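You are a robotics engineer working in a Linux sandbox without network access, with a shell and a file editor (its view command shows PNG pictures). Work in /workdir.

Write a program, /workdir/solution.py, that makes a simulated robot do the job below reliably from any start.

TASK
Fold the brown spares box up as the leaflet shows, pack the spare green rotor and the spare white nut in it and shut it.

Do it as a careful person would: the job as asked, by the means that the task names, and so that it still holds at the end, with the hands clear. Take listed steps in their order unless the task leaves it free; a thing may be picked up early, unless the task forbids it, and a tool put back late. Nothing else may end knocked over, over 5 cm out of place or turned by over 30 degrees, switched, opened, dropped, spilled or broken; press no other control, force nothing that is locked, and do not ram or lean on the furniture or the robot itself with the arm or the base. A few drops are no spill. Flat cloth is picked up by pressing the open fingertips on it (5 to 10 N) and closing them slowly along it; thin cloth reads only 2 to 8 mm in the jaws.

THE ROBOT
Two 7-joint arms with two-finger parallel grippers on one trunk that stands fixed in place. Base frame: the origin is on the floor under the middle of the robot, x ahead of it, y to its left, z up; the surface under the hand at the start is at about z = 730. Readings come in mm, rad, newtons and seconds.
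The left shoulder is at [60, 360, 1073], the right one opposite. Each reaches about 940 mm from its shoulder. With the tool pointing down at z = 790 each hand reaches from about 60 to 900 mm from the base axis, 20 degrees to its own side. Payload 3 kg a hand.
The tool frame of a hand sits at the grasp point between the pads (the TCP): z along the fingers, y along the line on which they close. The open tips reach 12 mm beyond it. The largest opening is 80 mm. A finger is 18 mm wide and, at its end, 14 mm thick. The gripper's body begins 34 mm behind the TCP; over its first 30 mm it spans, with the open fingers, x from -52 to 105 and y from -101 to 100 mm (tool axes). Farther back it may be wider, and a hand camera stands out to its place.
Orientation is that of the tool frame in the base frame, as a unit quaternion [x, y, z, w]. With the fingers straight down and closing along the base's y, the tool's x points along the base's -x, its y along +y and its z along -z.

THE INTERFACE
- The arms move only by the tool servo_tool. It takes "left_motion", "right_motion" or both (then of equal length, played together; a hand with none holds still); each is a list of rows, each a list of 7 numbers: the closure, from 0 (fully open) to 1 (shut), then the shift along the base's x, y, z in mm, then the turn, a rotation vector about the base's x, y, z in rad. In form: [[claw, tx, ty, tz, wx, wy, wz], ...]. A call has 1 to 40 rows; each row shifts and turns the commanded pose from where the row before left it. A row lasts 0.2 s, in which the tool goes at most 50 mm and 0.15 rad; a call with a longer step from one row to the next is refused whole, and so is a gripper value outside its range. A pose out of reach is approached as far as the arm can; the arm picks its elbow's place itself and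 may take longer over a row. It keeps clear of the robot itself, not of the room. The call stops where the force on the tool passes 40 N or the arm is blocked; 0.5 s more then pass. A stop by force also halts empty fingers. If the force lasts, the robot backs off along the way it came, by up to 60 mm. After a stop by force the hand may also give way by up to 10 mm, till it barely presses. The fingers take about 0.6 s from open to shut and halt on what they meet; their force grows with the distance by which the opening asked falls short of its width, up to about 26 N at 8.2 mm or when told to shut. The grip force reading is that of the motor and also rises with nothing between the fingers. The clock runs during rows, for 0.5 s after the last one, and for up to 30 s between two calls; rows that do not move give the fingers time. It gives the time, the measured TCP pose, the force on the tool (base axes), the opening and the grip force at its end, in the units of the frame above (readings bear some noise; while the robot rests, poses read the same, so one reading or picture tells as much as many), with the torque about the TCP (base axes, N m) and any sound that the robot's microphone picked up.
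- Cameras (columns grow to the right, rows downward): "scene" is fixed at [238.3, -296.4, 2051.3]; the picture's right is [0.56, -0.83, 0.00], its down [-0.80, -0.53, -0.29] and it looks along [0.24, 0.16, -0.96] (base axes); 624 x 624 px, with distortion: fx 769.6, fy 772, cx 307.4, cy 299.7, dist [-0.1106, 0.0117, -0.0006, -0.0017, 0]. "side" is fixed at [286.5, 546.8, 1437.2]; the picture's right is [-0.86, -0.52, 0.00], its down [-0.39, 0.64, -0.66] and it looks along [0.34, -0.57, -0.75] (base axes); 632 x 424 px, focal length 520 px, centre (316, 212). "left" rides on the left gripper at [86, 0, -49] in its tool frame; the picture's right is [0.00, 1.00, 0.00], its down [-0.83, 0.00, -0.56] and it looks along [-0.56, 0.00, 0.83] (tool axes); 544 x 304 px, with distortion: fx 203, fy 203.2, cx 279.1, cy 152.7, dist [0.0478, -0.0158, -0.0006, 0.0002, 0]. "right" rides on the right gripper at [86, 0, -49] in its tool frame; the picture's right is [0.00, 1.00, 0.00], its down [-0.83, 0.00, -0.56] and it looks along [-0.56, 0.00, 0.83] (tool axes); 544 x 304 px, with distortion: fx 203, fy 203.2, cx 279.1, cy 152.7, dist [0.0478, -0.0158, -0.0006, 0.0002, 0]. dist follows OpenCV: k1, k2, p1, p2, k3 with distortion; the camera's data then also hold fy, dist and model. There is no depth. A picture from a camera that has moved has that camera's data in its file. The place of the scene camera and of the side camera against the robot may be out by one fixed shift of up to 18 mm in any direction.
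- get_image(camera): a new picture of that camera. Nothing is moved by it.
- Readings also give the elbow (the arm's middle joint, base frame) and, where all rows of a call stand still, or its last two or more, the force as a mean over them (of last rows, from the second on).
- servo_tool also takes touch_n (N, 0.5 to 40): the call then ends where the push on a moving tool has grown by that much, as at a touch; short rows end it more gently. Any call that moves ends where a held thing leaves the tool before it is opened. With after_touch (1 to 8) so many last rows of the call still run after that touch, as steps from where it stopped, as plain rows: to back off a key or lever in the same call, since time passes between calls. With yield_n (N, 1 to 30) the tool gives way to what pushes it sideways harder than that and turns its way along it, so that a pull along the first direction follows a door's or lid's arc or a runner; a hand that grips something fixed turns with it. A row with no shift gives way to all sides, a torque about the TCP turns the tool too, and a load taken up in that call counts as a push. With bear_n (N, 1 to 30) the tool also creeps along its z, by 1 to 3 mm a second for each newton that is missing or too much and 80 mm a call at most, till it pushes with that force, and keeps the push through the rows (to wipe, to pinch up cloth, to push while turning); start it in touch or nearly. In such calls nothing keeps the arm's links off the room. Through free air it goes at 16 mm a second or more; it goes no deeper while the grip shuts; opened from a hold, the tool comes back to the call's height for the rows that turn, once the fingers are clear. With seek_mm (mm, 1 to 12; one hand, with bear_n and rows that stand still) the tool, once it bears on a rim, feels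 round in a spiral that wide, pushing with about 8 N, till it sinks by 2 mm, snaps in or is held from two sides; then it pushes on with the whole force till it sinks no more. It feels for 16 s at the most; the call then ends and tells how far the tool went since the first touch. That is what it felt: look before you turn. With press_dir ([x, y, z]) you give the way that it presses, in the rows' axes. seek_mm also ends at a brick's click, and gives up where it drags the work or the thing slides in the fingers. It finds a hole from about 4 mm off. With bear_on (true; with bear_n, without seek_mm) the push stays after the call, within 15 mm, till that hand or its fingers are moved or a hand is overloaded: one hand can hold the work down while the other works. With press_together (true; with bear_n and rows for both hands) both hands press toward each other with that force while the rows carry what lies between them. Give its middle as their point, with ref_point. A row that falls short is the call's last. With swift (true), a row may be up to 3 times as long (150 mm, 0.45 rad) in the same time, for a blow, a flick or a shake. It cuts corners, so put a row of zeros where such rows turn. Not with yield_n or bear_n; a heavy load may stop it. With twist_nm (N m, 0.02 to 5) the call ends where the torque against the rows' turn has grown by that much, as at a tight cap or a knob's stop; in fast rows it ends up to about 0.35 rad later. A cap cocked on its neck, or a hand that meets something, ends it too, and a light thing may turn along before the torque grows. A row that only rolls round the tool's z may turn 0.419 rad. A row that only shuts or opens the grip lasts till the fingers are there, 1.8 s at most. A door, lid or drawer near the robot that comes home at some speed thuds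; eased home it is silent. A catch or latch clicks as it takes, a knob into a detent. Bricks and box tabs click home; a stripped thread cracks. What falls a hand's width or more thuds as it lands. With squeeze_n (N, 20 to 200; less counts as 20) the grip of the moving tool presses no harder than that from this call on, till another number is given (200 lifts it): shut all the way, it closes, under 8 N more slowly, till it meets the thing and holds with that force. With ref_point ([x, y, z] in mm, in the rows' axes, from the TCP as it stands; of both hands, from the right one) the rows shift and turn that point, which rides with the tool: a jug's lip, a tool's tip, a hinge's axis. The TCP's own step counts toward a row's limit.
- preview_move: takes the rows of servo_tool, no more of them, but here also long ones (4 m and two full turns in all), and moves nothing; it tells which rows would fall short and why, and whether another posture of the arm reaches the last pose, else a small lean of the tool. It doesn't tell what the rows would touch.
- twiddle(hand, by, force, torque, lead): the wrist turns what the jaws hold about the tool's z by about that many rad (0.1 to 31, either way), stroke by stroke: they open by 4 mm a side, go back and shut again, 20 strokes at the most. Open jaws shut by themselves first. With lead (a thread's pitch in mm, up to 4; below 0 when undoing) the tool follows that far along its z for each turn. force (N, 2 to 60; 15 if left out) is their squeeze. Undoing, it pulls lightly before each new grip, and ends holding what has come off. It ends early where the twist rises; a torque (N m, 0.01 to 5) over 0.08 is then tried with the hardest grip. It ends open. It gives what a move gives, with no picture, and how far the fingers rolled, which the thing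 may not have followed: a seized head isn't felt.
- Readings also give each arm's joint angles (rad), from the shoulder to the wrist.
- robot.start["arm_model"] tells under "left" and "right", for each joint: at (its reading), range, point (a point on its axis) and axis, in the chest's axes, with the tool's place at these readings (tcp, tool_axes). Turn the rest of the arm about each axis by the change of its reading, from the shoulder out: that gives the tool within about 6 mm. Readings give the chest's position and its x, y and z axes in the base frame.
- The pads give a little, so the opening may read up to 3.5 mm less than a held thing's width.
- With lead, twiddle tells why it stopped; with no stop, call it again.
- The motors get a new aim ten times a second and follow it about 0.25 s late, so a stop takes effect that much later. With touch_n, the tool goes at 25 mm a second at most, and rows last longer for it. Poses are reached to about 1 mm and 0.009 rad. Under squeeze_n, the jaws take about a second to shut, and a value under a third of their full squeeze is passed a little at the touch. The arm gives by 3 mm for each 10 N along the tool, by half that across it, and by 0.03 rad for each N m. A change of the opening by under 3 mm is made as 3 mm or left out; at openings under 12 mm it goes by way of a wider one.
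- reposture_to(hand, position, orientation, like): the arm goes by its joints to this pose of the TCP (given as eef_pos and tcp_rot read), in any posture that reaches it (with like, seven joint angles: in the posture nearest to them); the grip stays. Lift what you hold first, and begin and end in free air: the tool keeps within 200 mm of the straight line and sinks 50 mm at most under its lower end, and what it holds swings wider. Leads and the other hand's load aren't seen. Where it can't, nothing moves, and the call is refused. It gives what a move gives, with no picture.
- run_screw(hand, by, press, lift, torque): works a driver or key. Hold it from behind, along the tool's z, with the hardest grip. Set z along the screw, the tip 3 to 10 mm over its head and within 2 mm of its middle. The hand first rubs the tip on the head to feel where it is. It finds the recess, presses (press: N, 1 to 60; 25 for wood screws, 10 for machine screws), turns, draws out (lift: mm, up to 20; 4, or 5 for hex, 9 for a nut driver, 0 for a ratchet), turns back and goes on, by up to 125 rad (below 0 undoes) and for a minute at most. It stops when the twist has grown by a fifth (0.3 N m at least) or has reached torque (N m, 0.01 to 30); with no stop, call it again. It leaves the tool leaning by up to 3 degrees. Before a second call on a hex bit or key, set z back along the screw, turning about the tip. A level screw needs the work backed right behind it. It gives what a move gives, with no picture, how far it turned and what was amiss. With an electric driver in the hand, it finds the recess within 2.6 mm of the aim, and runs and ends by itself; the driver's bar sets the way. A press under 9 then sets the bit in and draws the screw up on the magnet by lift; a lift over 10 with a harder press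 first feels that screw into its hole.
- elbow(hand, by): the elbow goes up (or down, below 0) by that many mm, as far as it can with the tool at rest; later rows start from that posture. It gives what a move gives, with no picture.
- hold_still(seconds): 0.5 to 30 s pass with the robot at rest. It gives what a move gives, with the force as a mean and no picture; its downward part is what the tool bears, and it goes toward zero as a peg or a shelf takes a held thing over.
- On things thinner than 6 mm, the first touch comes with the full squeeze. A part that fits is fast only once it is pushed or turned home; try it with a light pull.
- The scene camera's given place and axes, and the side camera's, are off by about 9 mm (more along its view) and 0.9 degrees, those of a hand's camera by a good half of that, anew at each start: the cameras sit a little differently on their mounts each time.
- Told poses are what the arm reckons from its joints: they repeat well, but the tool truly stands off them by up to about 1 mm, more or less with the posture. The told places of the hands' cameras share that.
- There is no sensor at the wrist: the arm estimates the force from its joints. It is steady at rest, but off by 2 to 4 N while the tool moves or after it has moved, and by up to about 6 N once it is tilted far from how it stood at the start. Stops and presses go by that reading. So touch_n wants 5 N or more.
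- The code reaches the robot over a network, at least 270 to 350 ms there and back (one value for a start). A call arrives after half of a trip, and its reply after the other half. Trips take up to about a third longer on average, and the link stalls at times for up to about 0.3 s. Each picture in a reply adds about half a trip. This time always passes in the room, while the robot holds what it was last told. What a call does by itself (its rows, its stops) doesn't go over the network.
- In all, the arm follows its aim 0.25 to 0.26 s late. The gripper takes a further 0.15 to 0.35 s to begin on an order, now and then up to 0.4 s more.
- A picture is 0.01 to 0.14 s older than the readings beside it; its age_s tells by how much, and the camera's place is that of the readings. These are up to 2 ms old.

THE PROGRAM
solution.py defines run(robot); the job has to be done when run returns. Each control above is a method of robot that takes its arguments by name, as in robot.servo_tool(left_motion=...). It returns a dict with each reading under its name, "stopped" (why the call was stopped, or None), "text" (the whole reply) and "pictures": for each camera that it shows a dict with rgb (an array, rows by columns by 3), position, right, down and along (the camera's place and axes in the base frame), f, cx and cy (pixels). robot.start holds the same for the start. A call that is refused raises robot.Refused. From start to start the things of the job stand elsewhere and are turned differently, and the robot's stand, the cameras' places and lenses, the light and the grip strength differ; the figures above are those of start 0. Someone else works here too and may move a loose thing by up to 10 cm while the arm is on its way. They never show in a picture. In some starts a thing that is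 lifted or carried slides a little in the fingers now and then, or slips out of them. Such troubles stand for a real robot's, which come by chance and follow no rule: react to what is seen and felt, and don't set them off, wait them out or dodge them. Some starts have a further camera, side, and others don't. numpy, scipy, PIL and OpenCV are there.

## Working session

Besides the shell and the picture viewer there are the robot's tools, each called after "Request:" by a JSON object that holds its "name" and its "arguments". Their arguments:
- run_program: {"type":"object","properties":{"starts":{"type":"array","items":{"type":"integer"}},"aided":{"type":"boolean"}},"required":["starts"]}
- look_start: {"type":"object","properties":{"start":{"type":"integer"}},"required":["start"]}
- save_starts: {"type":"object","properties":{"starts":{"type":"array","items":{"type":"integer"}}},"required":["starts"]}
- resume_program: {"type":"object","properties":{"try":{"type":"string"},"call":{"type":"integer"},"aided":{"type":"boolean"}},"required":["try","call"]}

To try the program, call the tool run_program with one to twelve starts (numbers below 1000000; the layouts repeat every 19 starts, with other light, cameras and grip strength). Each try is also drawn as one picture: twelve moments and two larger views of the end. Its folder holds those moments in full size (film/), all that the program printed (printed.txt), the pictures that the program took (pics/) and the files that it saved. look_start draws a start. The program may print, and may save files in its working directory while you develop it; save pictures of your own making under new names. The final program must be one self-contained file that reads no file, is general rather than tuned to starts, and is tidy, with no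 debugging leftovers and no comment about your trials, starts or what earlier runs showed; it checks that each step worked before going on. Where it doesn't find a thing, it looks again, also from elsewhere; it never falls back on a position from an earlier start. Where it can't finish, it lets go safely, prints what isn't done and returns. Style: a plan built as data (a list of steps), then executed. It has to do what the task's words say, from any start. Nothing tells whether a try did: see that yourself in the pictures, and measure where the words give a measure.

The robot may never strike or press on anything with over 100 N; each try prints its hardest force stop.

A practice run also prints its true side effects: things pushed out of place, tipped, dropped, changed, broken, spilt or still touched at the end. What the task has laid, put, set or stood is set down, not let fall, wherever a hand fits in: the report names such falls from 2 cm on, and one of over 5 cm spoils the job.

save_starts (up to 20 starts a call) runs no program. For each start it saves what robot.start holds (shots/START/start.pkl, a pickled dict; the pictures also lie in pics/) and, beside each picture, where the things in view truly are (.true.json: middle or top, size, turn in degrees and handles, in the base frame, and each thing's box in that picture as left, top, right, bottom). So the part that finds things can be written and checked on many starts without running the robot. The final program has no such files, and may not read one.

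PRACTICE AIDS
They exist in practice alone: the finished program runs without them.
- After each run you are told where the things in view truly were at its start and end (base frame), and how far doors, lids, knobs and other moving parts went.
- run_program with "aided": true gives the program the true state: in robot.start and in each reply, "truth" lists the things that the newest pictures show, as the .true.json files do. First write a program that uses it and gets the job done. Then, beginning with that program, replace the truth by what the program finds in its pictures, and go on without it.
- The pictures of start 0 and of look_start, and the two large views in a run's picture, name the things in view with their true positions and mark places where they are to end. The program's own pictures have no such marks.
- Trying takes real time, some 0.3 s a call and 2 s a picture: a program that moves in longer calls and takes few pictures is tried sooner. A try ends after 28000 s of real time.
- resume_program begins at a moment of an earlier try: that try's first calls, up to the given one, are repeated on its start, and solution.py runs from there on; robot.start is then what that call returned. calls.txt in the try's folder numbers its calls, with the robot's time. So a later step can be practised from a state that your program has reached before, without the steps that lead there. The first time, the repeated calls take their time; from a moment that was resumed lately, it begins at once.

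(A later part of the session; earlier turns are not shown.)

Request:
{"name": "run_program", "arguments": {"starts": [44,48,54,55,56], "aided": true}}

```text
start 44: the program ran to its end; ended at 702 s after 316 calls; force stops 0; side effects: none; picture: runs/114_start44/film.png
truly, at the start (base frame, mm): brown spares box middle [511.0, 91.0, 731.0], turned -6.0 degrees; spare green rotor middle [403.0, -259.0, 746.0], turned 165.0 degrees; brown spares box inside top [511.0, 93.0, 733.0], turned -6.0 degrees; spare white nut middle [475.0, -195.0, 743.0], turned 135.0 degrees; brown spares box back wall middle [522.0, 204.0, 731.0], turned to -0.0 degrees (shut 90.0, open 0.0); brown spares box right back ear middle [642.0, 191.0, 731.0], turned to 0.0 degrees (shut 90.0, open 0.0); brown spares box lid middle [533.0, 312.0, 731.0], turned to 0.0 degrees (shut 90.0, open 0.0); brown spares box right lid wing middle [644.0, 303.0, 731.0], turned to 0.0 degrees (shut 90.0, open 0.0); grey tray middle [431.0, -239.0, 735.0], turned 135.0 degrees; brown spares box right side middle [631.0, 79.0, 731.0], turned to 0.0 degrees (shut 90.0, open 0.0); brown spares box left back ear middle [402.0, 216.0, 731.0], turned to 0.0 degrees (shut 90.0, open 0.0); yellow t-shirt middle [829.0, -353.0, 765.0], its own corners (two of the hem, then the upper outer ends) [[910.0, -358.0, 732.0], [834.0, -376.0, 731.0], [813.0, -255.0, 731.0], [890.0, -426.0, 733.0]], the middle of its top edge [737.0, -300.0, 732.0], 17% lying open; brown spares box left lid wing middle [424.0, 326.0, 731.0], turned to 0.0 degrees (shut 90.0, open 0.0); brown spares box left side middle [391.0, 104.0, 731.0], turned to 0.0 degrees (shut 90.0, open 0.0); brown spares box lid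 flap middle [544.0, 414.0, 731.0], turned to 0.0 degrees (shut 90.0, open 0.0); brown spares box inner wall middle [494.0, -75.0, 731.0], turned to -0.0 degrees (shut 90.0, open 0.0)
truly, at the end (base frame, mm): brown spares box middle [533.0, 3.0, 731.0], turned -2.0 degrees; spare green rotor middle [498.0, 5.0, 745.0], turned 167.0 degrees; brown spares box inside top [533.0, 5.0, 733.0], turned -2.0 degrees; spare white nut middle [588.0, 1.0, 742.0], turned 134.0 degrees; brown spares box wall top middle [529.0, -83.0, 780.0], turned to 78.9 degrees (shut 90.0, open 0.0); brown spares box front wall middle [529.0, -86.0, 756.0], turned to 89.5 degrees (shut 90.0, open 0.0); brown spares box inner wall middle [530.0, -79.0, 757.0], turned to 100.1 degrees (shut 90.0, open 0.0); brown spares box lid flap middle [530.0, -75.0, 754.0], turned to 86.8 degrees (shut 90.0, open 0.0); brown spares box right front ear middle [597.0, -85.0, 756.0], turned to 89.6 degrees (shut 90.0, open 0.0); brown spares box left front ear middle [462.0, -80.0, 756.0], turned to 89.6 degrees (shut 90.0, open 0.0); brown spares box lid middle [533.0, 9.0, 777.0], turned to 93.2 degrees (shut 90.0, open 0.0); brown spares box right lid wing middle [625.0, 3.0, 758.0], turned to 90.9 degrees (shut 90.0, open 0.0); brown spares box right side middle [629.0, -1.0, 756.0], turned to 89.4 degrees (shut 90.0, open 0.0); brown spares box left lid wing middle [441.0, 10.0, 758.0], turned to 90.9 degrees (shut 90.0, open 0.0); brown spares box left side middle [436.0, 7.0, 756.0], turned to 89.4 degrees (shut 90.0, open 0.0); grey tray middle [431.0, -239.0, 735.0], turned 135.0 degrees
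truly, parts that move: brown spares box back wall turns from 90 (shut) to 0 (open) degrees: -0 at the start, -0.2 to 90.5 on the way, 88.7 at the end; brown spares box right back ear turns from 90 (shut) to 0 (open) degrees: 0 at the start, -77.9 to 168.4 on the way, 89.5 at the end; brown spares box lid turns from 90 (shut) to 0 (open) degrees: 0 at the start, 0 to 93.2 on the way, 93.2 at the end; brown spares box right lid wing turns from 90 (shut) to 0 (open) degrees: 0 at the start, 0 to 172 on the way, 90.9 at the end; brown spares box right side turns from 90 (shut) to 0 (open) degrees: 0 at the start, 0 to 160.8 on the way, 89.4 at the end; brown spares box left back ear turns from 90 (shut) to 0 (open) degrees: 0 at the start, -78.9 to 169.4 on the way, 89.5 at the end; brown spares box left lid wing turns from 90 (shut) to 0 (open) degrees: 0 at the start, 0 to 172 on the way, 90.9 at the end; brown spares box left side turns from 90 (shut) to 0 (open) degrees: 0 at the start, 0 to 161.5 on the way, 89.4 at the end
The box is folded, packed and shut.

start 48: the program ran to its end; ended at 705 s after 314 calls; force stops 1, the hardest at 40 N; side effects: none; picture: runs/114_start48/film.png
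truly, at the start (base frame, mm): brown spares box middle [409.0, -62.0, 731.0], turned -19.0 degrees; spare green rotor middle [390.0, -334.0, 746.0], turned 105.0 degrees; brown spares box inside top [410.0, -60.0, 733.0], turned -19.0 degrees; spare white nut middle [481.0, -363.0, 743.0], turned 75.0 degrees; brown spares box right back ear middle [560.0, 6.0, 731.0], turned to 0.0 degrees (shut 90.0, open 0.0); brown spares box right side middle [524.0, -101.0, 731.0], turned to 0.0 degrees (shut 90.0, open 0.0); brown spares box back wall middle [446.0, 45.0, 731.0], turned to -0.0 degrees (shut 90.0, open 0.0); grey tray middle [421.0, -348.0, 735.0], turned 75.0 degrees; brown spares box right lid wing middle [587.0, 115.0, 731.0], turned to 0.0 degrees (shut 90.0, open 0.0); brown spares box right front ear middle [486.0, -210.0, 731.0], turned to -0.0 degrees (shut 90.0, open 0.0); brown spares box lid middle [481.0, 147.0, 731.0], turned to 0.0 degrees (shut 90.0, open 0.0); brown spares box front wall middle [373.0, -169.0, 731.0], turned to -0.0 degrees (shut 90.0, open 0.0); spares box leaflet middle [816.0, 3.0, 863.0], turned -77.0 degrees; brown spares box left back ear middle [332.0, 84.0, 731.0], turned to 0.0 degrees (shut 90.0, open 0.0); brown spares box left side middle [295.0, -23.0, 731.0], turned to 0.0 degrees (shut 90.0, open 0.0); brown spares box wall top middle [364.0, -195.0, 731.0], turned to -0.0 degrees (shut 90.0, open 0.0)
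truly, at the end (base frame, mm): brown spares box middle [523.0, -12.0, 731.0], turned -1.0 degrees; spare green rotor middle [490.0, -6.0, 745.0], turned 137.0 degrees; brown spares box inside top [523.0, -11.0, 733.0], turned -1.0 degrees; spare white nut middle [581.0, -11.0, 742.0], turned 113.0 degrees; brown spares box wall top middle [522.0, -98.0, 780.0], turned to 87.7 degrees (shut 90.0, open 0.0); brown spares box lid flap middle [522.0, -90.0, 762.0], turned to 87.5 degrees (shut 90.0, open 0.0); brown spares box front wall middle [521.0, -102.0, 756.0], turned to 89.4 degrees (shut 90.0, open 0.0); brown spares box inner wall middle [522.0, -95.0, 756.0], turned to 91.4 degrees (shut 90.0, open 0.0); brown spares box right front ear middle [589.0, -99.0, 756.0], turned to 89.6 degrees (shut 90.0, open 0.0); brown spares box left front ear middle [454.0, -97.0, 756.0], turned to 89.6 degrees (shut 90.0, open 0.0); brown spares box lid middle [523.0, -5.0, 780.0], turned to 92.0 degrees (shut 90.0, open 0.0); brown spares box right lid wing middle [615.0, -10.0, 762.0], turned to 90.8 degrees (shut 90.0, open 0.0); brown spares box left lid wing middle [432.0, -7.0, 762.0], turned to 90.9 degrees (shut 90.0, open 0.0); brown spares box right side middle [620.0, -14.0, 756.0], turned to 89.5 degrees (shut 90.0, open 0.0); brown spares box left side middle [426.0, -11.0, 756.0], turned to 89.5 degrees (shut 90.0, open 0.0); brown spares box back wall middle [525.0, 78.0, 756.0], turned to 87.3 degrees (shut 90.0, open 0.0)
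truly, parts that move: brown spares box right back ear turns from 90 (shut) to 0 (open) degrees: 0 at the start, -78.3 to 167.5 on the way, 89.4 at the end; brown spares box right side turns from 90 (shut) to 0 (open) degrees: 0 at the start, 0 to 161 on the way, 89.5 at the end; brown spares box back wall turns from 90 (shut) to 0 (open) degrees: -0 at the start, -0.2 to 90.5 on the way, 87.3 at the end; brown spares box right lid wing turns from 90 (shut) to 0 (open) degrees: 0 at the start, 0 to 172 on the way, 90.8 at the end; brown spares box right front ear turns from 90 (shut) to 0 (open) degrees: -0 at the start, -78.3 to 164 on the way, 89.6 at the end; brown spares box lid turns from 90 (shut) to 0 (open) degrees: 0 at the start, -0.8 to 92.3 on the way, 92 at the end; brown spares box front wall turns from 90 (shut) to 0 (open) degrees: -0 at the start, -0 to 91.5 on the way, 89.4 at the end; brown spares box left back ear turns from 90 (shut) to 0 (open) degrees: 0 at the start, -78.9 to 168.9 on the way, 89.4 at the end
While trying to pack the nut: the nut is not where it was seen
The box is folded, packed and shut.

start 54: the program ran to its end; ended at 695 s after 317 calls; force stops 3, the hardest at 45 N; side effects: none; picture: runs/114_start54/film.png
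truly, at the start (base frame, mm): brown spares box middle [474.0, 76.0, 731.0], turned 14.0 degrees; spare green rotor middle [504.0, -333.0, 746.0], turned -25.0 degrees; brown spares box inside top [474.0, 78.0, 733.0], turned 14.0 degrees; spare white nut middle [422.0, -383.0, 743.0], turned -55.0 degrees; grey tray middle [473.0, -347.0, 735.0], turned -55.0 degrees; brown spares box right side middle [591.0, 106.0, 731.0], turned to 0.0 degrees (shut 90.0, open 0.0); brown spares box right back ear middle [563.0, 215.0, 731.0], turned to 0.0 degrees (shut 90.0, open 0.0); spares box leaflet middle [804.0, 89.0, 863.0], turned -86.0 degrees; brown spares box back wall middle [446.0, 186.0, 731.0], turned to -0.0 degrees (shut 90.0, open 0.0); brown spares box right front ear middle [619.0, -6.0, 731.0], turned to -0.0 degrees (shut 90.0, open 0.0); brown spares box right lid wing middle [526.0, 321.0, 731.0], turned to 0.0 degrees (shut 90.0, open 0.0); brown spares box front wall middle [502.0, -34.0, 731.0], turned to -0.0 degrees (shut 90.0, open 0.0); brown spares box lid middle [420.0, 291.0, 731.0], turned to 0.0 degrees (shut 90.0, open 0.0); brown spares box wall top middle [508.0, -60.0, 731.0], turned to -0.0 degrees (shut 90.0, open 0.0); brown spares box inner wall middle [515.0, -86.0, 731.0], turned to -0.0 degrees (shut 90.0, open 0.0); brown spares box left side middle [357.0, 47.0, 731.0], turned to 0.0 degrees (shut 90.0, open 0.0)
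truly, at the end (base frame, mm): brown spares box middle [531.0, 6.0, 731.0], turned -2.0 degrees; spare green rotor middle [512.0, 6.0, 745.0], turned 2.0 degrees; brown spares box inside top [531.0, 8.0, 733.0], turned -2.0 degrees; spare white nut middle [587.0, 4.0, 742.0], turned -7.0 degrees; brown spares box wall top middle [529.0, -80.0, 780.0], turned to 78.7 degrees (shut 90.0, open 0.0); brown spares box front wall middle [529.0, -83.0, 756.0], turned to 89.5 degrees (shut 90.0, open 0.0); brown spares box inner wall middle [529.0, -76.0, 757.0], turned to 100.3 degrees (shut 90.0, open 0.0); brown spares box lid flap middle [529.0, -73.0, 753.0], turned to 87.8 degrees (shut 90.0, open 0.0); brown spares box right front ear middle [596.0, -82.0, 756.0], turned to 89.6 degrees (shut 90.0, open 0.0); brown spares box left front ear middle [461.0, -78.0, 756.0], turned to 89.6 degrees (shut 90.0, open 0.0); brown spares box lid middle [531.0, 11.0, 776.0], turned to 92.4 degrees (shut 90.0, open 0.0); brown spares box right lid wing middle [623.0, 6.0, 758.0], turned to 90.7 degrees (shut 90.0, open 0.0); brown spares box right side middle [628.0, 3.0, 756.0], turned to 89.4 degrees (shut 90.0, open 0.0); brown spares box left lid wing middle [440.0, 11.0, 758.0], turned to 90.7 degrees (shut 90.0, open 0.0); brown spares box left side middle [434.0, 9.0, 756.0], turned to 89.4 degrees (shut 90.0, open 0.0); brown spares box back wall middle [534.0, 95.0, 756.0], turned to 89.7 degrees (shut 90.0, open 0.0)
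truly, parts that move: brown spares box right side turns from 90 (shut) to 0 (open) degrees: 0 at the start, 0 to 160.9 on the way, 89.4 at the end; brown spares box right back ear turns from 90 (shut) to 0 (open) degrees: 0 at the start, -78.2 to 169.7 on the way, 89.6 at the end; brown spares box back wall turns from 90 (shut) to 0 (open) degrees: -0 at the start, -0.2 to 90.5 on the way, 89.7 at the end; brown spares box right front ear turns from 90 (shut) to 0 (open) degrees: -0 at the start, -78.2 to 165.6 on the way, 89.6 at the end; brown spares box right lid wing turns from 90 (shut) to 0 (open) degrees: 0 at the start, 0 to 172 on the way, 90.7 at the end; brown spares box front wall turns from 90 (shut) to 0 (open) degrees: -0 at the start, -0 to 91.5 on the way, 89.5 at the end; brown spares box lid turns from 90 (shut) to 0 (open) degrees: 0 at the start, -0.7 to 92.4 on the way, 92.4 at the end; brown spares box wall top turns from 90 (shut) to 0 (open) degrees: -0 at the start, -0.7 to 81.2 on the way, 78.7 at the end
The box is folded, packed and shut.

start 55: the program ran to its end; ended at 782 s after 328 calls; force stops 2, the hardest at 40 N; side effects: none; picture: runs/114_start55/film.png
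truly, at the start (base frame, mm): brown spares box middle [509.0, 46.0, 731.0], turned -10.0 degrees; spare green rotor middle [492.0, -372.0, 746.0], turned -103.0 degrees; brown spares box inside top [510.0, 47.0, 733.0], turned -10.0 degrees; spare white nut middle [426.0, -302.0, 743.0], turned -133.0 degrees; grey tray middle [472.0, -345.0, 735.0], turned -133.0 degrees; brown spares box back wall middle [528.0, 157.0, 731.0], turned to -0.0 degrees (shut 90.0, open 0.0); brown spares box right back ear middle [647.0, 136.0, 731.0], turned to 0.0 degrees (shut 90.0, open 0.0); brown spares box lid middle [546.0, 264.0, 731.0], turned to 0.0 degrees (shut 90.0, open 0.0); brown spares box left back ear middle [409.0, 177.0, 731.0], turned to 0.0 degrees (shut 90.0, open 0.0); brown spares box inner wall middle [481.0, -120.0, 731.0], turned to -0.0 degrees (shut 90.0, open 0.0); brown spares box right side middle [628.0, 25.0, 731.0], turned to 0.0 degrees (shut 90.0, open 0.0); brown spares box left side middle [390.0, 66.0, 731.0], turned to 0.0 degrees (shut 90.0, open 0.0); brown spares box right lid wing middle [656.0, 248.0, 731.0], turned to 0.0 degrees (shut 90.0, open 0.0); brown spares box left lid wing middle [438.0, 285.0, 731.0], turned to 0.0 degrees (shut 90.0, open 0.0); brown spares box wall top middle [486.0, -93.0, 731.0], turned to -0.0 degrees (shut 90.0, open 0.0); brown spares box front wall middle [490.0, -66.0, 731.0], turned to -0.0 degrees (shut 90.0, open 0.0)
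truly, at the end (base frame, mm): brown spares box middle [533.0, 4.0, 731.0], turned -2.0 degrees; spare green rotor middle [509.0, 2.0, 745.0], turned -62.0 degrees; brown spares box inside top [533.0, 6.0, 733.0], turned -2.0 degrees; spare white nut middle [589.0, 7.0, 742.0], turned -116.0 degrees; brown spares box wall top middle [530.0, -82.0, 780.0], turned to 88.2 degrees (shut 90.0, open 0.0); brown spares box lid flap middle [531.0, -74.0, 761.0], turned to 87.2 degrees (shut 90.0, open 0.0); brown spares box front wall middle [530.0, -85.0, 756.0], turned to 89.4 degrees (shut 90.0, open 0.0); brown spares box inner wall middle [531.0, -78.0, 756.0], turned to 91.0 degrees (shut 90.0, open 0.0); brown spares box right front ear middle [598.0, -84.0, 756.0], turned to 89.6 degrees (shut 90.0, open 0.0); brown spares box left front ear middle [463.0, -80.0, 756.0], turned to 89.6 degrees (shut 90.0, open 0.0); brown spares box lid middle [533.0, 11.0, 780.0], turned to 92.3 degrees (shut 90.0, open 0.0); brown spares box right lid wing middle [625.0, 5.0, 761.0], turned to 91.1 degrees (shut 90.0, open 0.0); brown spares box left lid wing middle [442.0, 11.0, 761.0], turned to 91.0 degrees (shut 90.0, open 0.0); brown spares box right side middle [630.0, 1.0, 756.0], turned to 89.8 degrees (shut 90.0, open 0.0); brown spares box left side middle [437.0, 7.0, 756.0], turned to 90.0 degrees (shut 90.0, open 0.0); brown spares box back wall middle [536.0, 94.0, 756.0], turned to 87.3 degrees (shut 90.0, open 0.0)
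truly, parts that move: brown spares box back wall turns from 90 (shut) to 0 (open) degrees: -0 at the start, -0.2 to 90.5 on the way, 87.3 at the end; brown spares box right back ear turns from 90 (shut) to 0 (open) degrees: 0 at the start, -78 to 168.2 on the way, 89.4 at the end; brown spares box lid turns from 90 (shut) to 0 (open) degrees: 0 at the start, -0.6 to 92.7 on the way, 92.3 at the end; brown spares box left back ear turns from 90 (shut) to 0 (open) degrees: 0 at the start, -78.9 to 169.7 on the way, 89.4 at the end; brown spares box inner wall turns from 90 (shut) to 0 (open) degrees: -0 at the start, -1.2 to 109 on the way, 91 at the end; brown spares box right side turns from 90 (shut) to 0 (open) degrees: 0 at the start, 0 to 160.9 on the way, 89.8 at the end; brown spares box left side turns from 90 (shut) to 0 (open) degrees: 0 at the start, 0 to 161.7 on the way, 90 at the end; brown spares box right lid wing turns from 90 (shut) to 0 (open) degrees: 0 at the start, 0 to 172 on the way, 91.1 at the end
While trying to roll the front wall over the ears: stopped in row 3 (right hand): the force on the tool passed its limit at 40 N (the readings are from after the stop); the commanded pose is now the measured one
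The box is folded, packed and shut.

start 56: the program ran to its end; ended at 661 s after 293 calls; force stops 0; side effects: none; picture: runs/114_start56/film.png
truly, at the start (base frame, mm): brown spares box middle [582.0, -29.0, 731.0], turned 32.0 degrees; spare green rotor middle [496.0, -350.0, 746.0], turned 123.0 degrees; brown spares box inside top [581.0, -27.0, 733.0], turned 32.0 degrees; spare white nut middle [592.0, -351.0, 743.0], turned 93.0 degrees; brown spares box back wall middle [521.0, 67.0, 731.0], turned to -0.0 degrees (shut 90.0, open 0.0); brown spares box left side middle [480.0, -93.0, 731.0], turned to 0.0 degrees (shut 90.0, open 0.0); brown spares box right side middle [684.0, 36.0, 731.0], turned to 0.0 degrees (shut 90.0, open 0.0); brown spares box left back ear middle [420.0, 3.0, 731.0], turned to 0.0 degrees (shut 90.0, open 0.0); brown spares box front wall middle [642.0, -125.0, 731.0], turned to -0.0 degrees (shut 90.0, open 0.0); brown spares box right back ear middle [624.0, 131.0, 731.0], turned to 0.0 degrees (shut 90.0, open 0.0); grey tray middle [530.0, -354.0, 735.0], turned 93.0 degrees; brown spares box wall top middle [657.0, -148.0, 731.0], turned to -0.0 degrees (shut 90.0, open 0.0); brown spares box lid middle [464.0, 159.0, 731.0], turned to 0.0 degrees (shut 90.0, open 0.0); brown spares box left front ear middle [541.0, -190.0, 731.0], turned to -0.0 degrees (shut 90.0, open 0.0); brown spares box right front ear middle [745.0, -62.0, 731.0], turned to -0.0 degrees (shut 90.0, open 0.0); brown spares box inner wall middle [671.0, -171.0, 731.0], turned to -0.0 degrees (shut 90.0, open 0.0)
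truly, at the end (base frame, mm): brown spares box middle [531.0, 2.0, 731.0], turned -3.0 degrees; spare green rotor middle [497.0, 4.0, 745.0], turned 161.0 degrees; brown spares box inside top [531.0, 3.0, 733.0], turned -3.0 degrees; spare white nut middle [587.0, -1.0, 742.0], turned 129.0 degrees; brown spares box wall top middle [527.0, -84.0, 780.0], turned to 80.7 degrees (shut 90.0, open 0.0); brown spares box front wall middle [527.0, -88.0, 756.0], turned to 89.5 degrees (shut 90.0, open 0.0); brown spares box inner wall middle [527.0, -80.0, 757.0], turned to 98.3 degrees (shut 90.0, open 0.0); brown spares box lid flap middle [528.0, -77.0, 754.0], turned to 86.9 degrees (shut 90.0, open 0.0); brown spares box right front ear middle [595.0, -87.0, 756.0], turned to 89.6 degrees (shut 90.0, open 0.0); brown spares box left front ear middle [460.0, -81.0, 756.0], turned to 89.6 degrees (shut 90.0, open 0.0); brown spares box lid middle [531.0, 7.0, 776.0], turned to 93.1 degrees (shut 90.0, open 0.0); brown spares box right lid wing middle [623.0, 1.0, 758.0], turned to 91.0 degrees (shut 90.0, open 0.0); brown spares box right side middle [628.0, -3.0, 756.0], turned to 89.4 degrees (shut 90.0, open 0.0); brown spares box left lid wing middle [440.0, 9.0, 758.0], turned to 90.8 degrees (shut 90.0, open 0.0); brown spares box left side middle [435.0, 6.0, 756.0], turned to 89.4 degrees (shut 90.0, open 0.0); brown spares box back wall middle [535.0, 91.0, 756.0], turned to 89.0 degrees (shut 90.0, open 0.0)
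truly, parts that move: brown spares box back wall turns from 90 (shut) to 0 (open) degrees: -0 at the start, -0.2 to 90.5 on the way, 89 at the end; brown spares box left side turns from 90 (shut) to 0 (open) degrees: 0 at the start, 0 to 161.5 on the way, 89.4 at the end; brown spares box right side turns from 90 (shut) to 0 (open) degrees: 0 at the start, 0 to 160.8 on the way, 89.4 at the end; brown spares box left back ear turns from 90 (shut) to 0 (open) degrees: 0 at the start, -78.9 to 169.8 on the way, 89.5 at the end; brown spares box front wall turns from 90 (shut) to 0 (open) degrees: -0 at the start, -0 to 91.5 on the way, 89.5 at the end; brown spares box right back ear turns from 90 (shut) to 0 (open) degrees: 0 at the start, -77.7 to 167.4 on the way, 89.5 at the end; brown spares box wall top turns from 90 (shut) to 0 (open) degrees: -0 at the start, -0.8 to 81.5 on the way, 80.7 at the end; brown spares box lid turns from 90 (shut) to 0 (open) degrees: 0 at the start, 0 to 93.1 on the way, 93.1 at the end
The box is folded, packed and shut.
```

```bash
cd /workdir && for t in 114_start44 114_start56; do grep -A14 -m1 "lock_front" runs/$t/log.txt | sed 's/ L:body-LB-[0-9]*//' | cut -c1-130; echo; done; my/T 114_start44 6;  my/T 111_start47 6
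```

```text
[330] lock_front_wall  R 51,-70,36 e 1,1,2 F 1,-1,5 w42.0 | FW=89 WT=57 IW=78 RF=91 LF=91
[333] lock_front_wall  R 50,-83,20 e 0,-1,1 F 0,-3,6 w13.4 | FW=90 WT=59 IW=115 RS=88 LS=88 R:body-WT-0 R:body-IW-0
[334] lock_front_wall  R 50,-85,20 e 0,0,0 F 1,2,3 w9.2 | IW=119 R:body-WT-0 R:body-IW-0
[336] press  R 50,-85,20 e 3,2,10 F 2,1,23 w9.2 | R:body-WT-0 R:body-IW-0
[337] press  R 50,-85,20 e 3,3,13 F 2,0,31 w9.2 | WT=61 R:body-WT-0 R:body-IW-0
[338] lock_front_wall  R 50,-85,19 e 3,3,10 F 5,2,22 w22.3 | WT=73 IW=99 RF=90 LF=90 R:body-WT-0 R:body-IW-0
[341] lock_front_wall  R 49,-92,20 e -1,2,0 F 0,5,1 w23.1 | WT=68 IW=112 R:body-WT-0 R:body-IW-0
[342] press  R 49,-92,19 e 1,4,10 F 0,5,18 w22.8 | WT=73 IW=107
[343] press  R 49,-92,18 e 3,5,14 F 2,7,28 w22.4 heard: click, click | WT=81 IW=99 R:body-WT-0 R:body-IW-0
[344] press  R 49,-92,18 e 3,6,16 F 1,6,31 w22.3 | R:body-WT-0 R:body-IW-0
[346] lock_front_wall  R 50,-86,20 e 0,-1,0 F 0,-1,1 w22.1 |
[348] press  R 50,-85,18 e 2,2,8 F 1,0,16 w22.1 | R:body-WT-0 R:body-IW-0
[349] press  R 50,-85,18 e 3,2,11 F 0,0,23 w22.1 | R:body-WT-0 R:body-IW-0
[351] lock_front_wall  R 50,-86,19 e 0,0,0 F 0,-1,1 w22.1 |
[354] roll_front_wall  R 50,-86,125 e 0,0,0 F 0,0,1 w78.4 |

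[306] lock_front_wall  R 50,-70,35 e 0,1,2 F 1,1,3 w43.9 | FW=89 WT=53 IW=80 RS=85 RF=91 LS=85 LF=91
[309] lock_front_wall  R 50,-82,21 e 0,-1,2 F -1,-1,4 w17.3 | IW=116 RS=87 RF=90 LS=87 LF=90 R:body-WT-0 R:body-IW-1
[311] lock_front_wall  R 50,-86,20 e 0,0,1 F 2,-1,0 w9.0 | FW=91 WT=58 IW=121 R:body-WT-0 R:body-IW-0
[312] press  R 50,-86,20 e 3,1,10 F 3,-2,18 w9.0 | WT=60 R:body-WT-0 R:body-IW-0
[314] press  R 50,-86,20 e 3,2,14 F 3,-1,23 w9.0 | IW=119 R:body-WT-0 R:body-IW-0
[314] press  R 50,-86,20 e 4,2,15 F 2,-1,28 w9.0 | WT=62 R:body-WT-0 R:body-IW-0
[316] lock_front_wall  R 50,-85,19 e 4,3,12 F 6,1,24 w22.3 | WT=72 IW=99 R:body-WT-1 R:body-IW-1
[319] lock_front_wall  R 48,-93,19 e -2,2,0 F 1,6,-1 w22.7 | WT=66 IW=114 R:body-WT-0 R:body-IW-0
[320] press  R 49,-93,19 e 1,4,9 F 0,6,17 w22.3 | WT=73 IW=107 R:body-WT-0 R:body-IW-0
[322] press  R 49,-93,18 e 3,4,14 F 2,7,26 w22.3 heard: click, click | WT=81 IW=99 R:body-WT-0 R:body-IW-0
[323] press  R 49,-93,18 e 4,5,16 F 1,6,29 w22.3 | R:body-WT-0 R:body-IW-0
[325] lock_front_wall  R 50,-86,20 e 0,-1,0 F 1,0,0 w22.0 |
[326] press  R 49,-86,18 e 2,1,8 F 0,-1,15 w22.0 | R:body-WT-0 R:body-IW-0
[327] press  R 49,-86,18 e 3,2,11 F 1,1,21 w22.0 | R:body-WT-0 R:body-IW-0
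[329] lock_front_wall  R 51,-86,20 e 1,0,0 F 1,1,-1 w22.0 |

114_start44
 333 lock_ FW90.4 WT59.2 IW114.7 tab v-77.8 z4.3 w13.4 Fz6 
 334 lock_ FW90.5 WT60.2 IW119.3 tab v-82.5 z3.9 w9.2 Fz3 
 337 press FW90.5 WT60.7 IW118.8 tab v-82.4 z3.9 w9.2 Fz31 
 338 lock_ FW89.1 WT72.9 IW98.9 tab v-75.3 z3.3 w22.3 Fz22 
 341 lock_ FW90.1 WT67.5 IW112.4 tab v-82.4 z3.2 w23.1 Fz1 
 342 press FW89.8 WT72.7 IW107.2 tab v-82.2 z2.6 w22.8 Fz18 
 343 press FW89.5 WT80.9 IW99.0 tab v-82.0 z1.7 w22.4 Fz28 CLICK
 344 press FW89.5 WT81.5 IW98.5 tab v-82.1 z1.6 w22.3 Fz31 
 346 lock_ FW89.5 WT80.4 IW98.6 tab v-81.2 z1.7 w22.1 Fz1 
 354 roll_ FW89.5 WT80.6 IW98.4 tab v-81.2 z1.7 w78.4 Fz1 
111_start47
 305 lock_ FW88.9 WT76.3 IW93.1 tab v-73.2 z3.3 w17.1 Fz3 
 308 press FW89.9 WT80.2 IW100.2 tab v-82.4 z1.7 w9.3 Fz21 CLICK
 312 lock_ FW90.2 WT89.2 IW89.9 tab v-81.2 z0.6 w22.3 Fz22 
 314 lock_ FW89.5 WT89.3 IW91.1 tab v-82.3 z0.6 w23.2 Fz-2 
 316 press FW89.5 WT89.3 IW91.2 tab v-82.4 z0.6 w23.6 Fz13 
 317 press FW89.5 WT89.4 IW91.2 tab v-82.5 z0.6 w23.2 Fz25 
```

```bash
cd /workdir; ls; wc -l src/*.py; cat B; ls my
```

```text
B
__pycache__
build.py
card.py
dry.py
kin.py
lib.py
my
pics
prim.py
runs
shots
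solution.py
src
start0
  189 src/a_head.py
  171 src/b_arms.py
  243 src/c_vision.py
  493 src/d_steps.py
   66 src/dev.py
   90 src/e_plan.py
   13 src/t.py
   33 src/x_aided.py
   40 src/x_dev.py
 1338 total
#!/bin/bash
cd /workdir && python3 build.py a_head b_arms c_vision d_steps e_plan dev x_dev "$@" && python3 -c "import solution"
A
C
D
E
E2
G
L
S
T
a.png
b.png
cal.pkl
cal.py
chain.py
chroma.py
close_v1.py
close_v2.py
ds.py
gap.py
homes.py
lay.py
leaf0.png
leaf1.png
leaf2.png
leaf3.png
leaf4.png
leaf5.png
leaf6.png
leaf7.png
leaf8.png
leafs.png
looks.py
o4.py
ortho.py
ortho2.py
ortho3.py
post.py
reach.py
rooms.py
sc0.png
sc1.png
scenes0.png
scenes1.png
scenes2.png
show.py
spots.py
spots2.py
src_0
src_1
src_2
src_3
src_4
stiff.py
tab.py
v.png
v1.py
v2.py
v3.py
v4.py
v5.py
v6.py
v7.py
```

```bash
cd /workdir; cat src/a_head.py src/b_arms.py
```

```text
"""Fold the brown spares box, pack the rotor and the nut in it and shut it.

One hand pins the card while the other lifts a panel and bends it well past its place, so that it springs back
to about where it belongs. After every step both hand cameras look at the box, and a hinged model of the blank
is fitted to its outline: that gives the pose for the next step and tells whether the last one worked.

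Box frame (mm): origin on the table under the middle of the base, u away from the robot, v toward the lid, z up.
Angles are in degrees; a panel that lies flat with its parent is at 0.
"""
import re
from collections import namedtuple
from contextlib import suppress
from functools import partial

import cv2
import numpy as np
from scipy.optimize import least_squares
from scipy.spatial.transform import Rotation

HANDS = ('left', 'right')
OUTWARD = {'left': 1, 'right': -1}
FAR, NEAR = 1, -1
END = {FAR: 'far', NEAR: 'near'}
TABLE_Z = 730.0
TIP, TIP_HALF_WIDTH, FINGER = 11.7, 9.0, 14.0
CARD = 3.0


class Trouble(Exception):
    """A step can't go on as planned."""


def sin(degrees):
    return np.sin(np.radians(degrees))


def cos(degrees):
    return np.cos(np.radians(degrees))


def turn(axis, degrees):
    return Rotation.from_euler(axis, degrees, degrees=True)


def between(corners, parts):
    """The corners of a path with each leg cut into so many parts, without the first corner."""
    return [point for a, b in zip(corners, corners[1:]) for point in np.linspace(a, b, parts + 1)[1:]]


# ---------------------------------------------------------------------------------------------- the blank

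Panel = namedtuple('Panel', 'parent hinge outward outline')


def blank_panels():
    """The die cut, parents before their children."""
    def strip(half, start, end):
        return [(-half, start), (half, start), (half, end), (-half, end)]

    panels = {
        'base': Panel(None, (0, 0), (1, 0), strip(96.5, -89, 89)),
        'front wall': Panel('base', (0, -89), (0, -1), strip(97.5, -89, -137)),
        'wall top': Panel('front wall', (0, -137), (0, -1), strip(96, -137, -144)),
        'inner wall': Panel('wall top', (0, -144), (0, -1), strip(94, -144, -191)),
        'back wall': Panel('base', (0, 89), (0, 1), strip(97, 89, 137)),
        'lid': Panel('back wall', (0, 137), (0, 1), strip(92, 137, 305.6)),
        'flap': Panel('lid', (0, 305.6), (0, 1), [(-88, 305.6), (88, 305.6), (76, 346), (-76, 346)]),
    }
    for s, end in END.items():
        for name, parent, hinge, outward, outline in (
                ('side', 'base', (96.5, 0), (s, 0), [(96.5, -86), (145, -86), (145, 86), (96.5, 86)]),
                ('front ear', f'{end} side', (120, -86), (0, -1),
                 [(99.5, -86), (99.5, -146.5), (132, -146.5), (143, -127), (143, -86)]),
                ('back ear', f'{end} side', (120, 86), (0, 1), [(99.5, 86), (143, 86), (143, 141.5), (99.5, 141.5)]),
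                ('wing', 'lid', (92, 220), (s, 0),
                 [(92, 143), (108, 151), (124, 168), (133, 188), (133, 283), (92, 298)])):
            panels[f'{end} {name}'] = Panel(parent, (s * hinge[0], hinge[1]), outward, [(s * u, v) for u, v in outline])
    return panels


def covers(panel, points):
    """Which of these points of the flat blank lie on the panel."""
    corners = np.array(panel.outline, float)
    sides, offsets = np.roll(corners, -1, 0) - corners, points[:, None, :2] - corners
    hands = np.sign(sides[:, 0] * offsets[..., 1] - sides[:, 1] * offsets[..., 0])
    return np.abs(hands.sum(1)) == len(corners)


def blank_rim(spacing=9):
    """Points round each panel: the panel's number, the place, the way along and out, and the fold it lies on, if any."""
    rim = []
    for number, (name, panel) in enumerate(PANELS.items()):
        corners = np.array([(u, v, 0) for u, v in panel.outline], float)
        for start, stop in zip(corners, np.roll(corners, -1, 0)):
            length = np.linalg.norm(stop - start)
            along, count = (stop - start) / length, int(length / spacing)
            out = np.cross(along, (0, 0, 1))
            out *= np.sign(out @ (start - corners.mean(0)))
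            for share in (np.arange(count) + 0.5) / max(count, 1):
                point = start + share * (stop - start)
                beyond = [other for other in PANELS.values() if covers(other, (point + out)[None])[0]]
                if not any(other.parent == name for other in beyond):
                    rim.append((number, point, along, out, bool(beyond)))
    return Rim(*map(np.array, zip(*rim)))


Rim = namedtuple('Rim', 'panel point along out crease')
PANELS = blank_panels()
HINGES = [name for name in PANELS if name != 'base']
RIM = blank_rim()


class Box:
    """Where the box stands and how far each panel is folded."""

    def __init__(self, x, y, yaw, angles=None):
        self.x, self.y, self.yaw = x, y, yaw
        self.angles = {**dict.fromkeys(HINGES, 0.0), **(angles or {})}

    @property
    def origin(self):
        return np.array([self.x, self.y, TABLE_Z])

    def to_base(self, points):
        return self.origin + turn('z', self.yaw).apply(points)

    def from_base(self, points):
        return turn('z', -self.yaw).apply(np.asarray(points) - self.origin)

    def carry(self, pose):
        """A hand's pose in the box frame, told in the base frame."""
        return pose._replace(position=self.to_base(pose.position), rotation=turn('z', self.yaw) * pose.rotation)

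    def moved(self, dx, dy, dyaw):
        return Box(self.x + dx, self.y + dy, self.yaw + dyaw, self.angles)

    def folded(self, angles):
        return Box(self.x, self.y, self.yaw, {**self.angles, **angles})

    def possible(self, name):
        return (-60 if name.endswith('ear') else -14) < self.angles[name] < 125

    def frames(self):
        """For each panel, the turn and the shift that take its points on the flat blank to the base frame."""
        axes = [np.radians(self.angles[name]) * np.array([PANELS[name].outward[1], -PANELS[name].outward[0], 0])
                for name in HINGES]
        frames = {'base': (turn('z', self.yaw).as_matrix(), self.origin + (0, 0, CARD / 2))}
        for name, fold in zip(HINGES, Rotation.from_rotvec(axes).as_matrix()):
            (spin, shift), hinge = frames[PANELS[name].parent], np.array([*PANELS[name].hinge, 0])
            frames[name] = spin @ fold, shift + spin @ (hinge - fold @ hinge)
        return [np.array(part) for part in zip(*frames.values())]

    def place(self, points, eye=None):
        """Where points of the flat blank, one for each of the rim's, are now; with an eye, on the face that it sees."""
        spins, shifts = (part[RIM.panel] for part in self.frames())
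        placed = np.einsum('nij,nj->ni', spins, points) + shifts
        if eye is not None:
            placed += CARD / 2 * spins[..., 2] * np.sign(np.sum(spins[..., 2] * (eye - placed), 1))[:, None]
        return placed

    def shows(self, eye):
        """How much each point of the rim counts as an edge for this eye: none if hidden, half if its panel is edge-on."""
        points = self.place(RIM.point)
        shown = 1.0 * (~RIM.crease | (np.array([0, *self.angles.values()])[RIM.panel] > 45))
        for number, (panel, spin, shift) in enumerate(zip(PANELS.values(), *self.frames())):
            source, targets = (eye - shift) @ spin, (points - shift) @ spin
            behind = np.flatnonzero(targets[:, 2] * np.sign(source[2]) < -2.5)
            share = source[2] / (source[2] - targets[behind, 2:])
            shown[behind[covers(panel, source + share * (targets[behind] - source))]] = 0
            shown[RIM.panel == number] *= np.clip(abs(source[2]) / 40, 0.5, 1)
        return shown


def front_chain(wall, top, inner, along):
    """(v, z) on the outer face of the inner wall, so far along it, for these three folds."""
    point, heading = np.array([-89, CARD / 2]), 0
    for fold, length in ((wall, 48), (top, 7), (inner, along)):
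        heading += fold
        point = point + length * np.array([-cos(heading), sin(heading)])
    return point - CARD / 2 * np.array([sin(heading), cos(heading)])


def lid_chain(wall, lid, along, off=0.0):
    """(v, z) so far along the lid and so far off its middle plane to the outside."""
    heading = wall + lid
    return np.array([89 + 48 * cos(wall) + along * cos(heading) + off * sin(heading),
                     CARD / 2 + 48 * sin(wall) + along * sin(heading) - off * cos(heading)])


# ----------------------------------------------------------------------------------------------- the arms

Pose = namedtuple('Pose', 'position rotation opening')


def tool(yaw=0, lean=0):
    """Fingers down. At yaw 0 the camera is toward the robot; a lean swings the tips toward +v."""
    return turn('x', lean) * turn('z', yaw) * turn('y', 180)


def own(hand, lean=0):
    """Jaws along u, with the camera, and the lean if any, to the hand's own side."""
    return tool(-90 * OUTWARD[hand], -OUTWARD[hand] * lean)


def tip(point, rotation, opening=0.0, at=(0, 0), depth=TIP):
    """The pose that puts a place on the finger tips (x and y in the tool frame) at this point."""
    return Pose(np.array(point, float) - rotation.apply([*at, depth]), rotation, opening)


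def nose(rotation, heading, opening=0.0):
    """The place on the finger tips that comes first along a level heading."""
    x, y, _ = rotation.inv().apply([*heading, 0])
    return (np.sign(x) * TIP_HALF_WIDTH, 0) if abs(x) > abs(y) else (0, np.sign(y) * (FINGER + opening / 2))


def posture(start, hand, pose, elbow_out):
    """Joint angles that reach a pose with the elbow swung outward, but no farther from the middle than given."""
    model = {key: np.array(value, float) for key, value in start['arm_model'][hand].items()
             if key in ('at', 'range', 'point', 'axis', 'tcp', 'tool_axes')}
    easy = np.radians(EASY_JOINTS[hand])
    axes = model['axis'] / np.linalg.norm(model['axis'], axis=1, keepdims=True)

    def misfit(joints):
        spin, shift = np.eye(3), np.array(start['chest position'], float)
        for index, joint in enumerate(Rotation.from_rotvec(axes * (joints - model['at'])[:, None]).as_matrix()):
            point = model['point'][index]
            shift, spin = shift + spin @ (point - joint @ point), spin @ joint
            if index == 3:
                rise = -OUTWARD[hand] * (spin @ axes[3])[2]
                excess = max(0, OUTWARD[hand] * (shift + spin @ point)[1] - elbow_out)
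        twist = pose.rotation.inv() * Rotation.from_matrix(spin @ model['tool_axes'].T)
        return [*(shift + spin @ model['tcp'] - pose.position), *(300 * twist.as_rotvec()),
                30 * (rise - sin(SPLAY)), excess, *(3 * (joints - easy)[[0, 2]])]
    low, high = model['range'].T.copy()
    low[2] = -0.4
    guesses = [[*easy[:6], roll] for roll in (-1, 1.5)]
    return min((least_squares(misfit, guess, bounds=(low + 0.05, high - 0.05)) for guess in guesses),
               key=lambda fit: round(fit.cost)).x


EASY_JOINTS = {'left': (-60, 30, 70, 140, -45, 35, -50), 'right': (10, 22, 15, 132, -8, 32, -60)}
SPLAY = 30
ELBOW_OUT = {'left': 520, 'right': 385}


class Arms:
    """Plays paths of poses in the base frame and keeps the newest readings."""

    def __init__(self, robot):
        self.robot = robot
        self.reading = robot.start
        self.aim = {hand: self.pose(hand) for hand in HANDS}
        self.clicks = 0

    def pose(self, hand):
        return Pose(np.array(self.reading[f'{hand}_eef_pos'], float),
                    Rotation.from_quat(self.reading[f'{hand}_tcp_rot']), self.opening(hand))

    def opening(self, hand):
        return float(np.clip(self.reading[f'{hand}_gripper_width'], 0, 80))

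    def holds(self, hand):
        return self.opening(hand) > self.aim[hand].opening + 1.5

    def force(self, hand):
        return np.array(self.reading[f'{hand}_force'], float)

    def play(self, paths, step=45.0, swing=0.13, restarts=2, **options):
        """Move along the paths (of equal length) in rows of at most so many mm and rad."""
        stations = self.stations(paths, step, swing)
        while stations:
            batch = stations[:40]
            rows = {f'{hand}_motion': self.rows(self.aim[hand], [s[hand] for s in batch]) for hand in paths}
            self.servo(**rows, **options)
            stopped = self.reading['stopped']
            if stopped:
                row = re.search(r'row (\d+)', stopped)
                reached = min(int(row.group(1)), len(batch)) - 1 if row else len(batch) - 1
                self.aim.update(batch[reached])
                self.recover(paths, restarts, 'squeeze_n' not in options if 'left the tool' in stopped else step <= 12)
                rest = {hand: [station[hand] for station in stations[reached:]] for hand in paths}
                return self.play(rest, step, swing, restarts - 1, **options)
            self.aim.update(batch[-1])
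            if 'out of reach' in self.reading['text']:
                self.settle(paths)
                raise Trouble('a pose is out of reach')
            stations = stations[40:]

    def touch(self, hand, depth):
        """Sink slowly by at most so many mm; tells whether the hand met something."""
        row = [1 - self.aim[hand].opening / 80, 0, 0, -2, 0, 0, 0]
        self.servo(**{f'{hand}_motion': [row] * round(depth / 2)}, touch_n=6)
        self.settle(HANDS)
        return bool(self.reading['stopped'])

    def settle(self, hands):
        for hand in hands:
            self.aim[hand] = self.pose(hand)._replace(opening=self.aim[hand].opening)

    def recover(self, moving, restarts, harmless=False):
        """A stop eases both hands: press the holding one down again if the move is worth another try."""
        stopped = self.reading['stopped']
        held = {hand: [self.aim[hand]] for hand in HANDS if hand not in moving}
        self.settle(HANDS)
        if not restarts or not (harmless or any(f'({hand} hand)' in stopped for hand in held)):
            raise Trouble(stopped)
        if held:
            self.play(held, step=4, restarts=0)

    def stations(self, paths, step, swing):
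        """Cut the paths into rows; each station holds the poses at the end of one row."""
        stations, last = [], {hand: self.aim[hand] for hand in paths}
        for poses in zip(*paths.values()):
            goal = dict(zip(paths, poses))
            legs = {hand: self.leg(last[hand], goal[hand]) for hand in paths}
            parts = max(max(np.linalg.norm(shift) / step, np.linalg.norm(spin) / swing) for shift, spin in legs.values())
            parts = max(1, int(np.ceil(parts - 1e-6)))
            for share in np.arange(1, parts + 1) / parts:
                stations.append({hand: Pose(last[hand].position + share * shift,
                                            Rotation.from_rotvec(share * spin) * last[hand].rotation, goal[hand].opening)
                                 for hand, (shift, spin) in legs.items()})
            last = goal
        return stations

    @staticmethod
    def leg(start, goal):
        return goal.position - start.position, (goal.rotation * start.rotation.inv()).as_rotvec()

    def rows(self, start, poses):
        return [[float(1 - goal.opening / 80), *map(float, np.concatenate(self.leg(last, goal)))]
                for last, goal in zip([start] + poses, poses)]

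    def servo(self, **arguments):
        try:
            self.take(self.robot.servo_tool(**arguments))
        except self.robot.Refused as refusal:
            raise Trouble(refusal) from refusal

    def take(self, reading):
        self.reading = reading
        self.clicks += ''.join(re.findall(r'heard:.*', reading['text'])).count('click')

    def fly(self, hand, pose, tuck=0, restarts=2):
        """Go through free air, if possible by the joints, which keeps the elbows off each other and off the walls."""
        pose = pose._replace(opening=self.aim[hand].opening)
        joints = posture(self.robot.start, hand, pose, ELBOW_OUT[hand] - tuck)
        try:
            self.take(self.robot.reposture_to(hand=hand, position=pose.position.tolist(),
                                              orientation=pose.rotation.as_quat().tolist(), like=joints.tolist()))
        except self.robot.Refused:
            return self.play({hand: [pose]})
        if self.reading['stopped']:
            self.recover([hand], restarts)
            return self.fly(hand, pose, tuck, restarts - 1)
        self.aim[hand] = pose

    def picture(self, camera):
        return self.robot.get_image(camera=camera)['pictures'][camera]
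```

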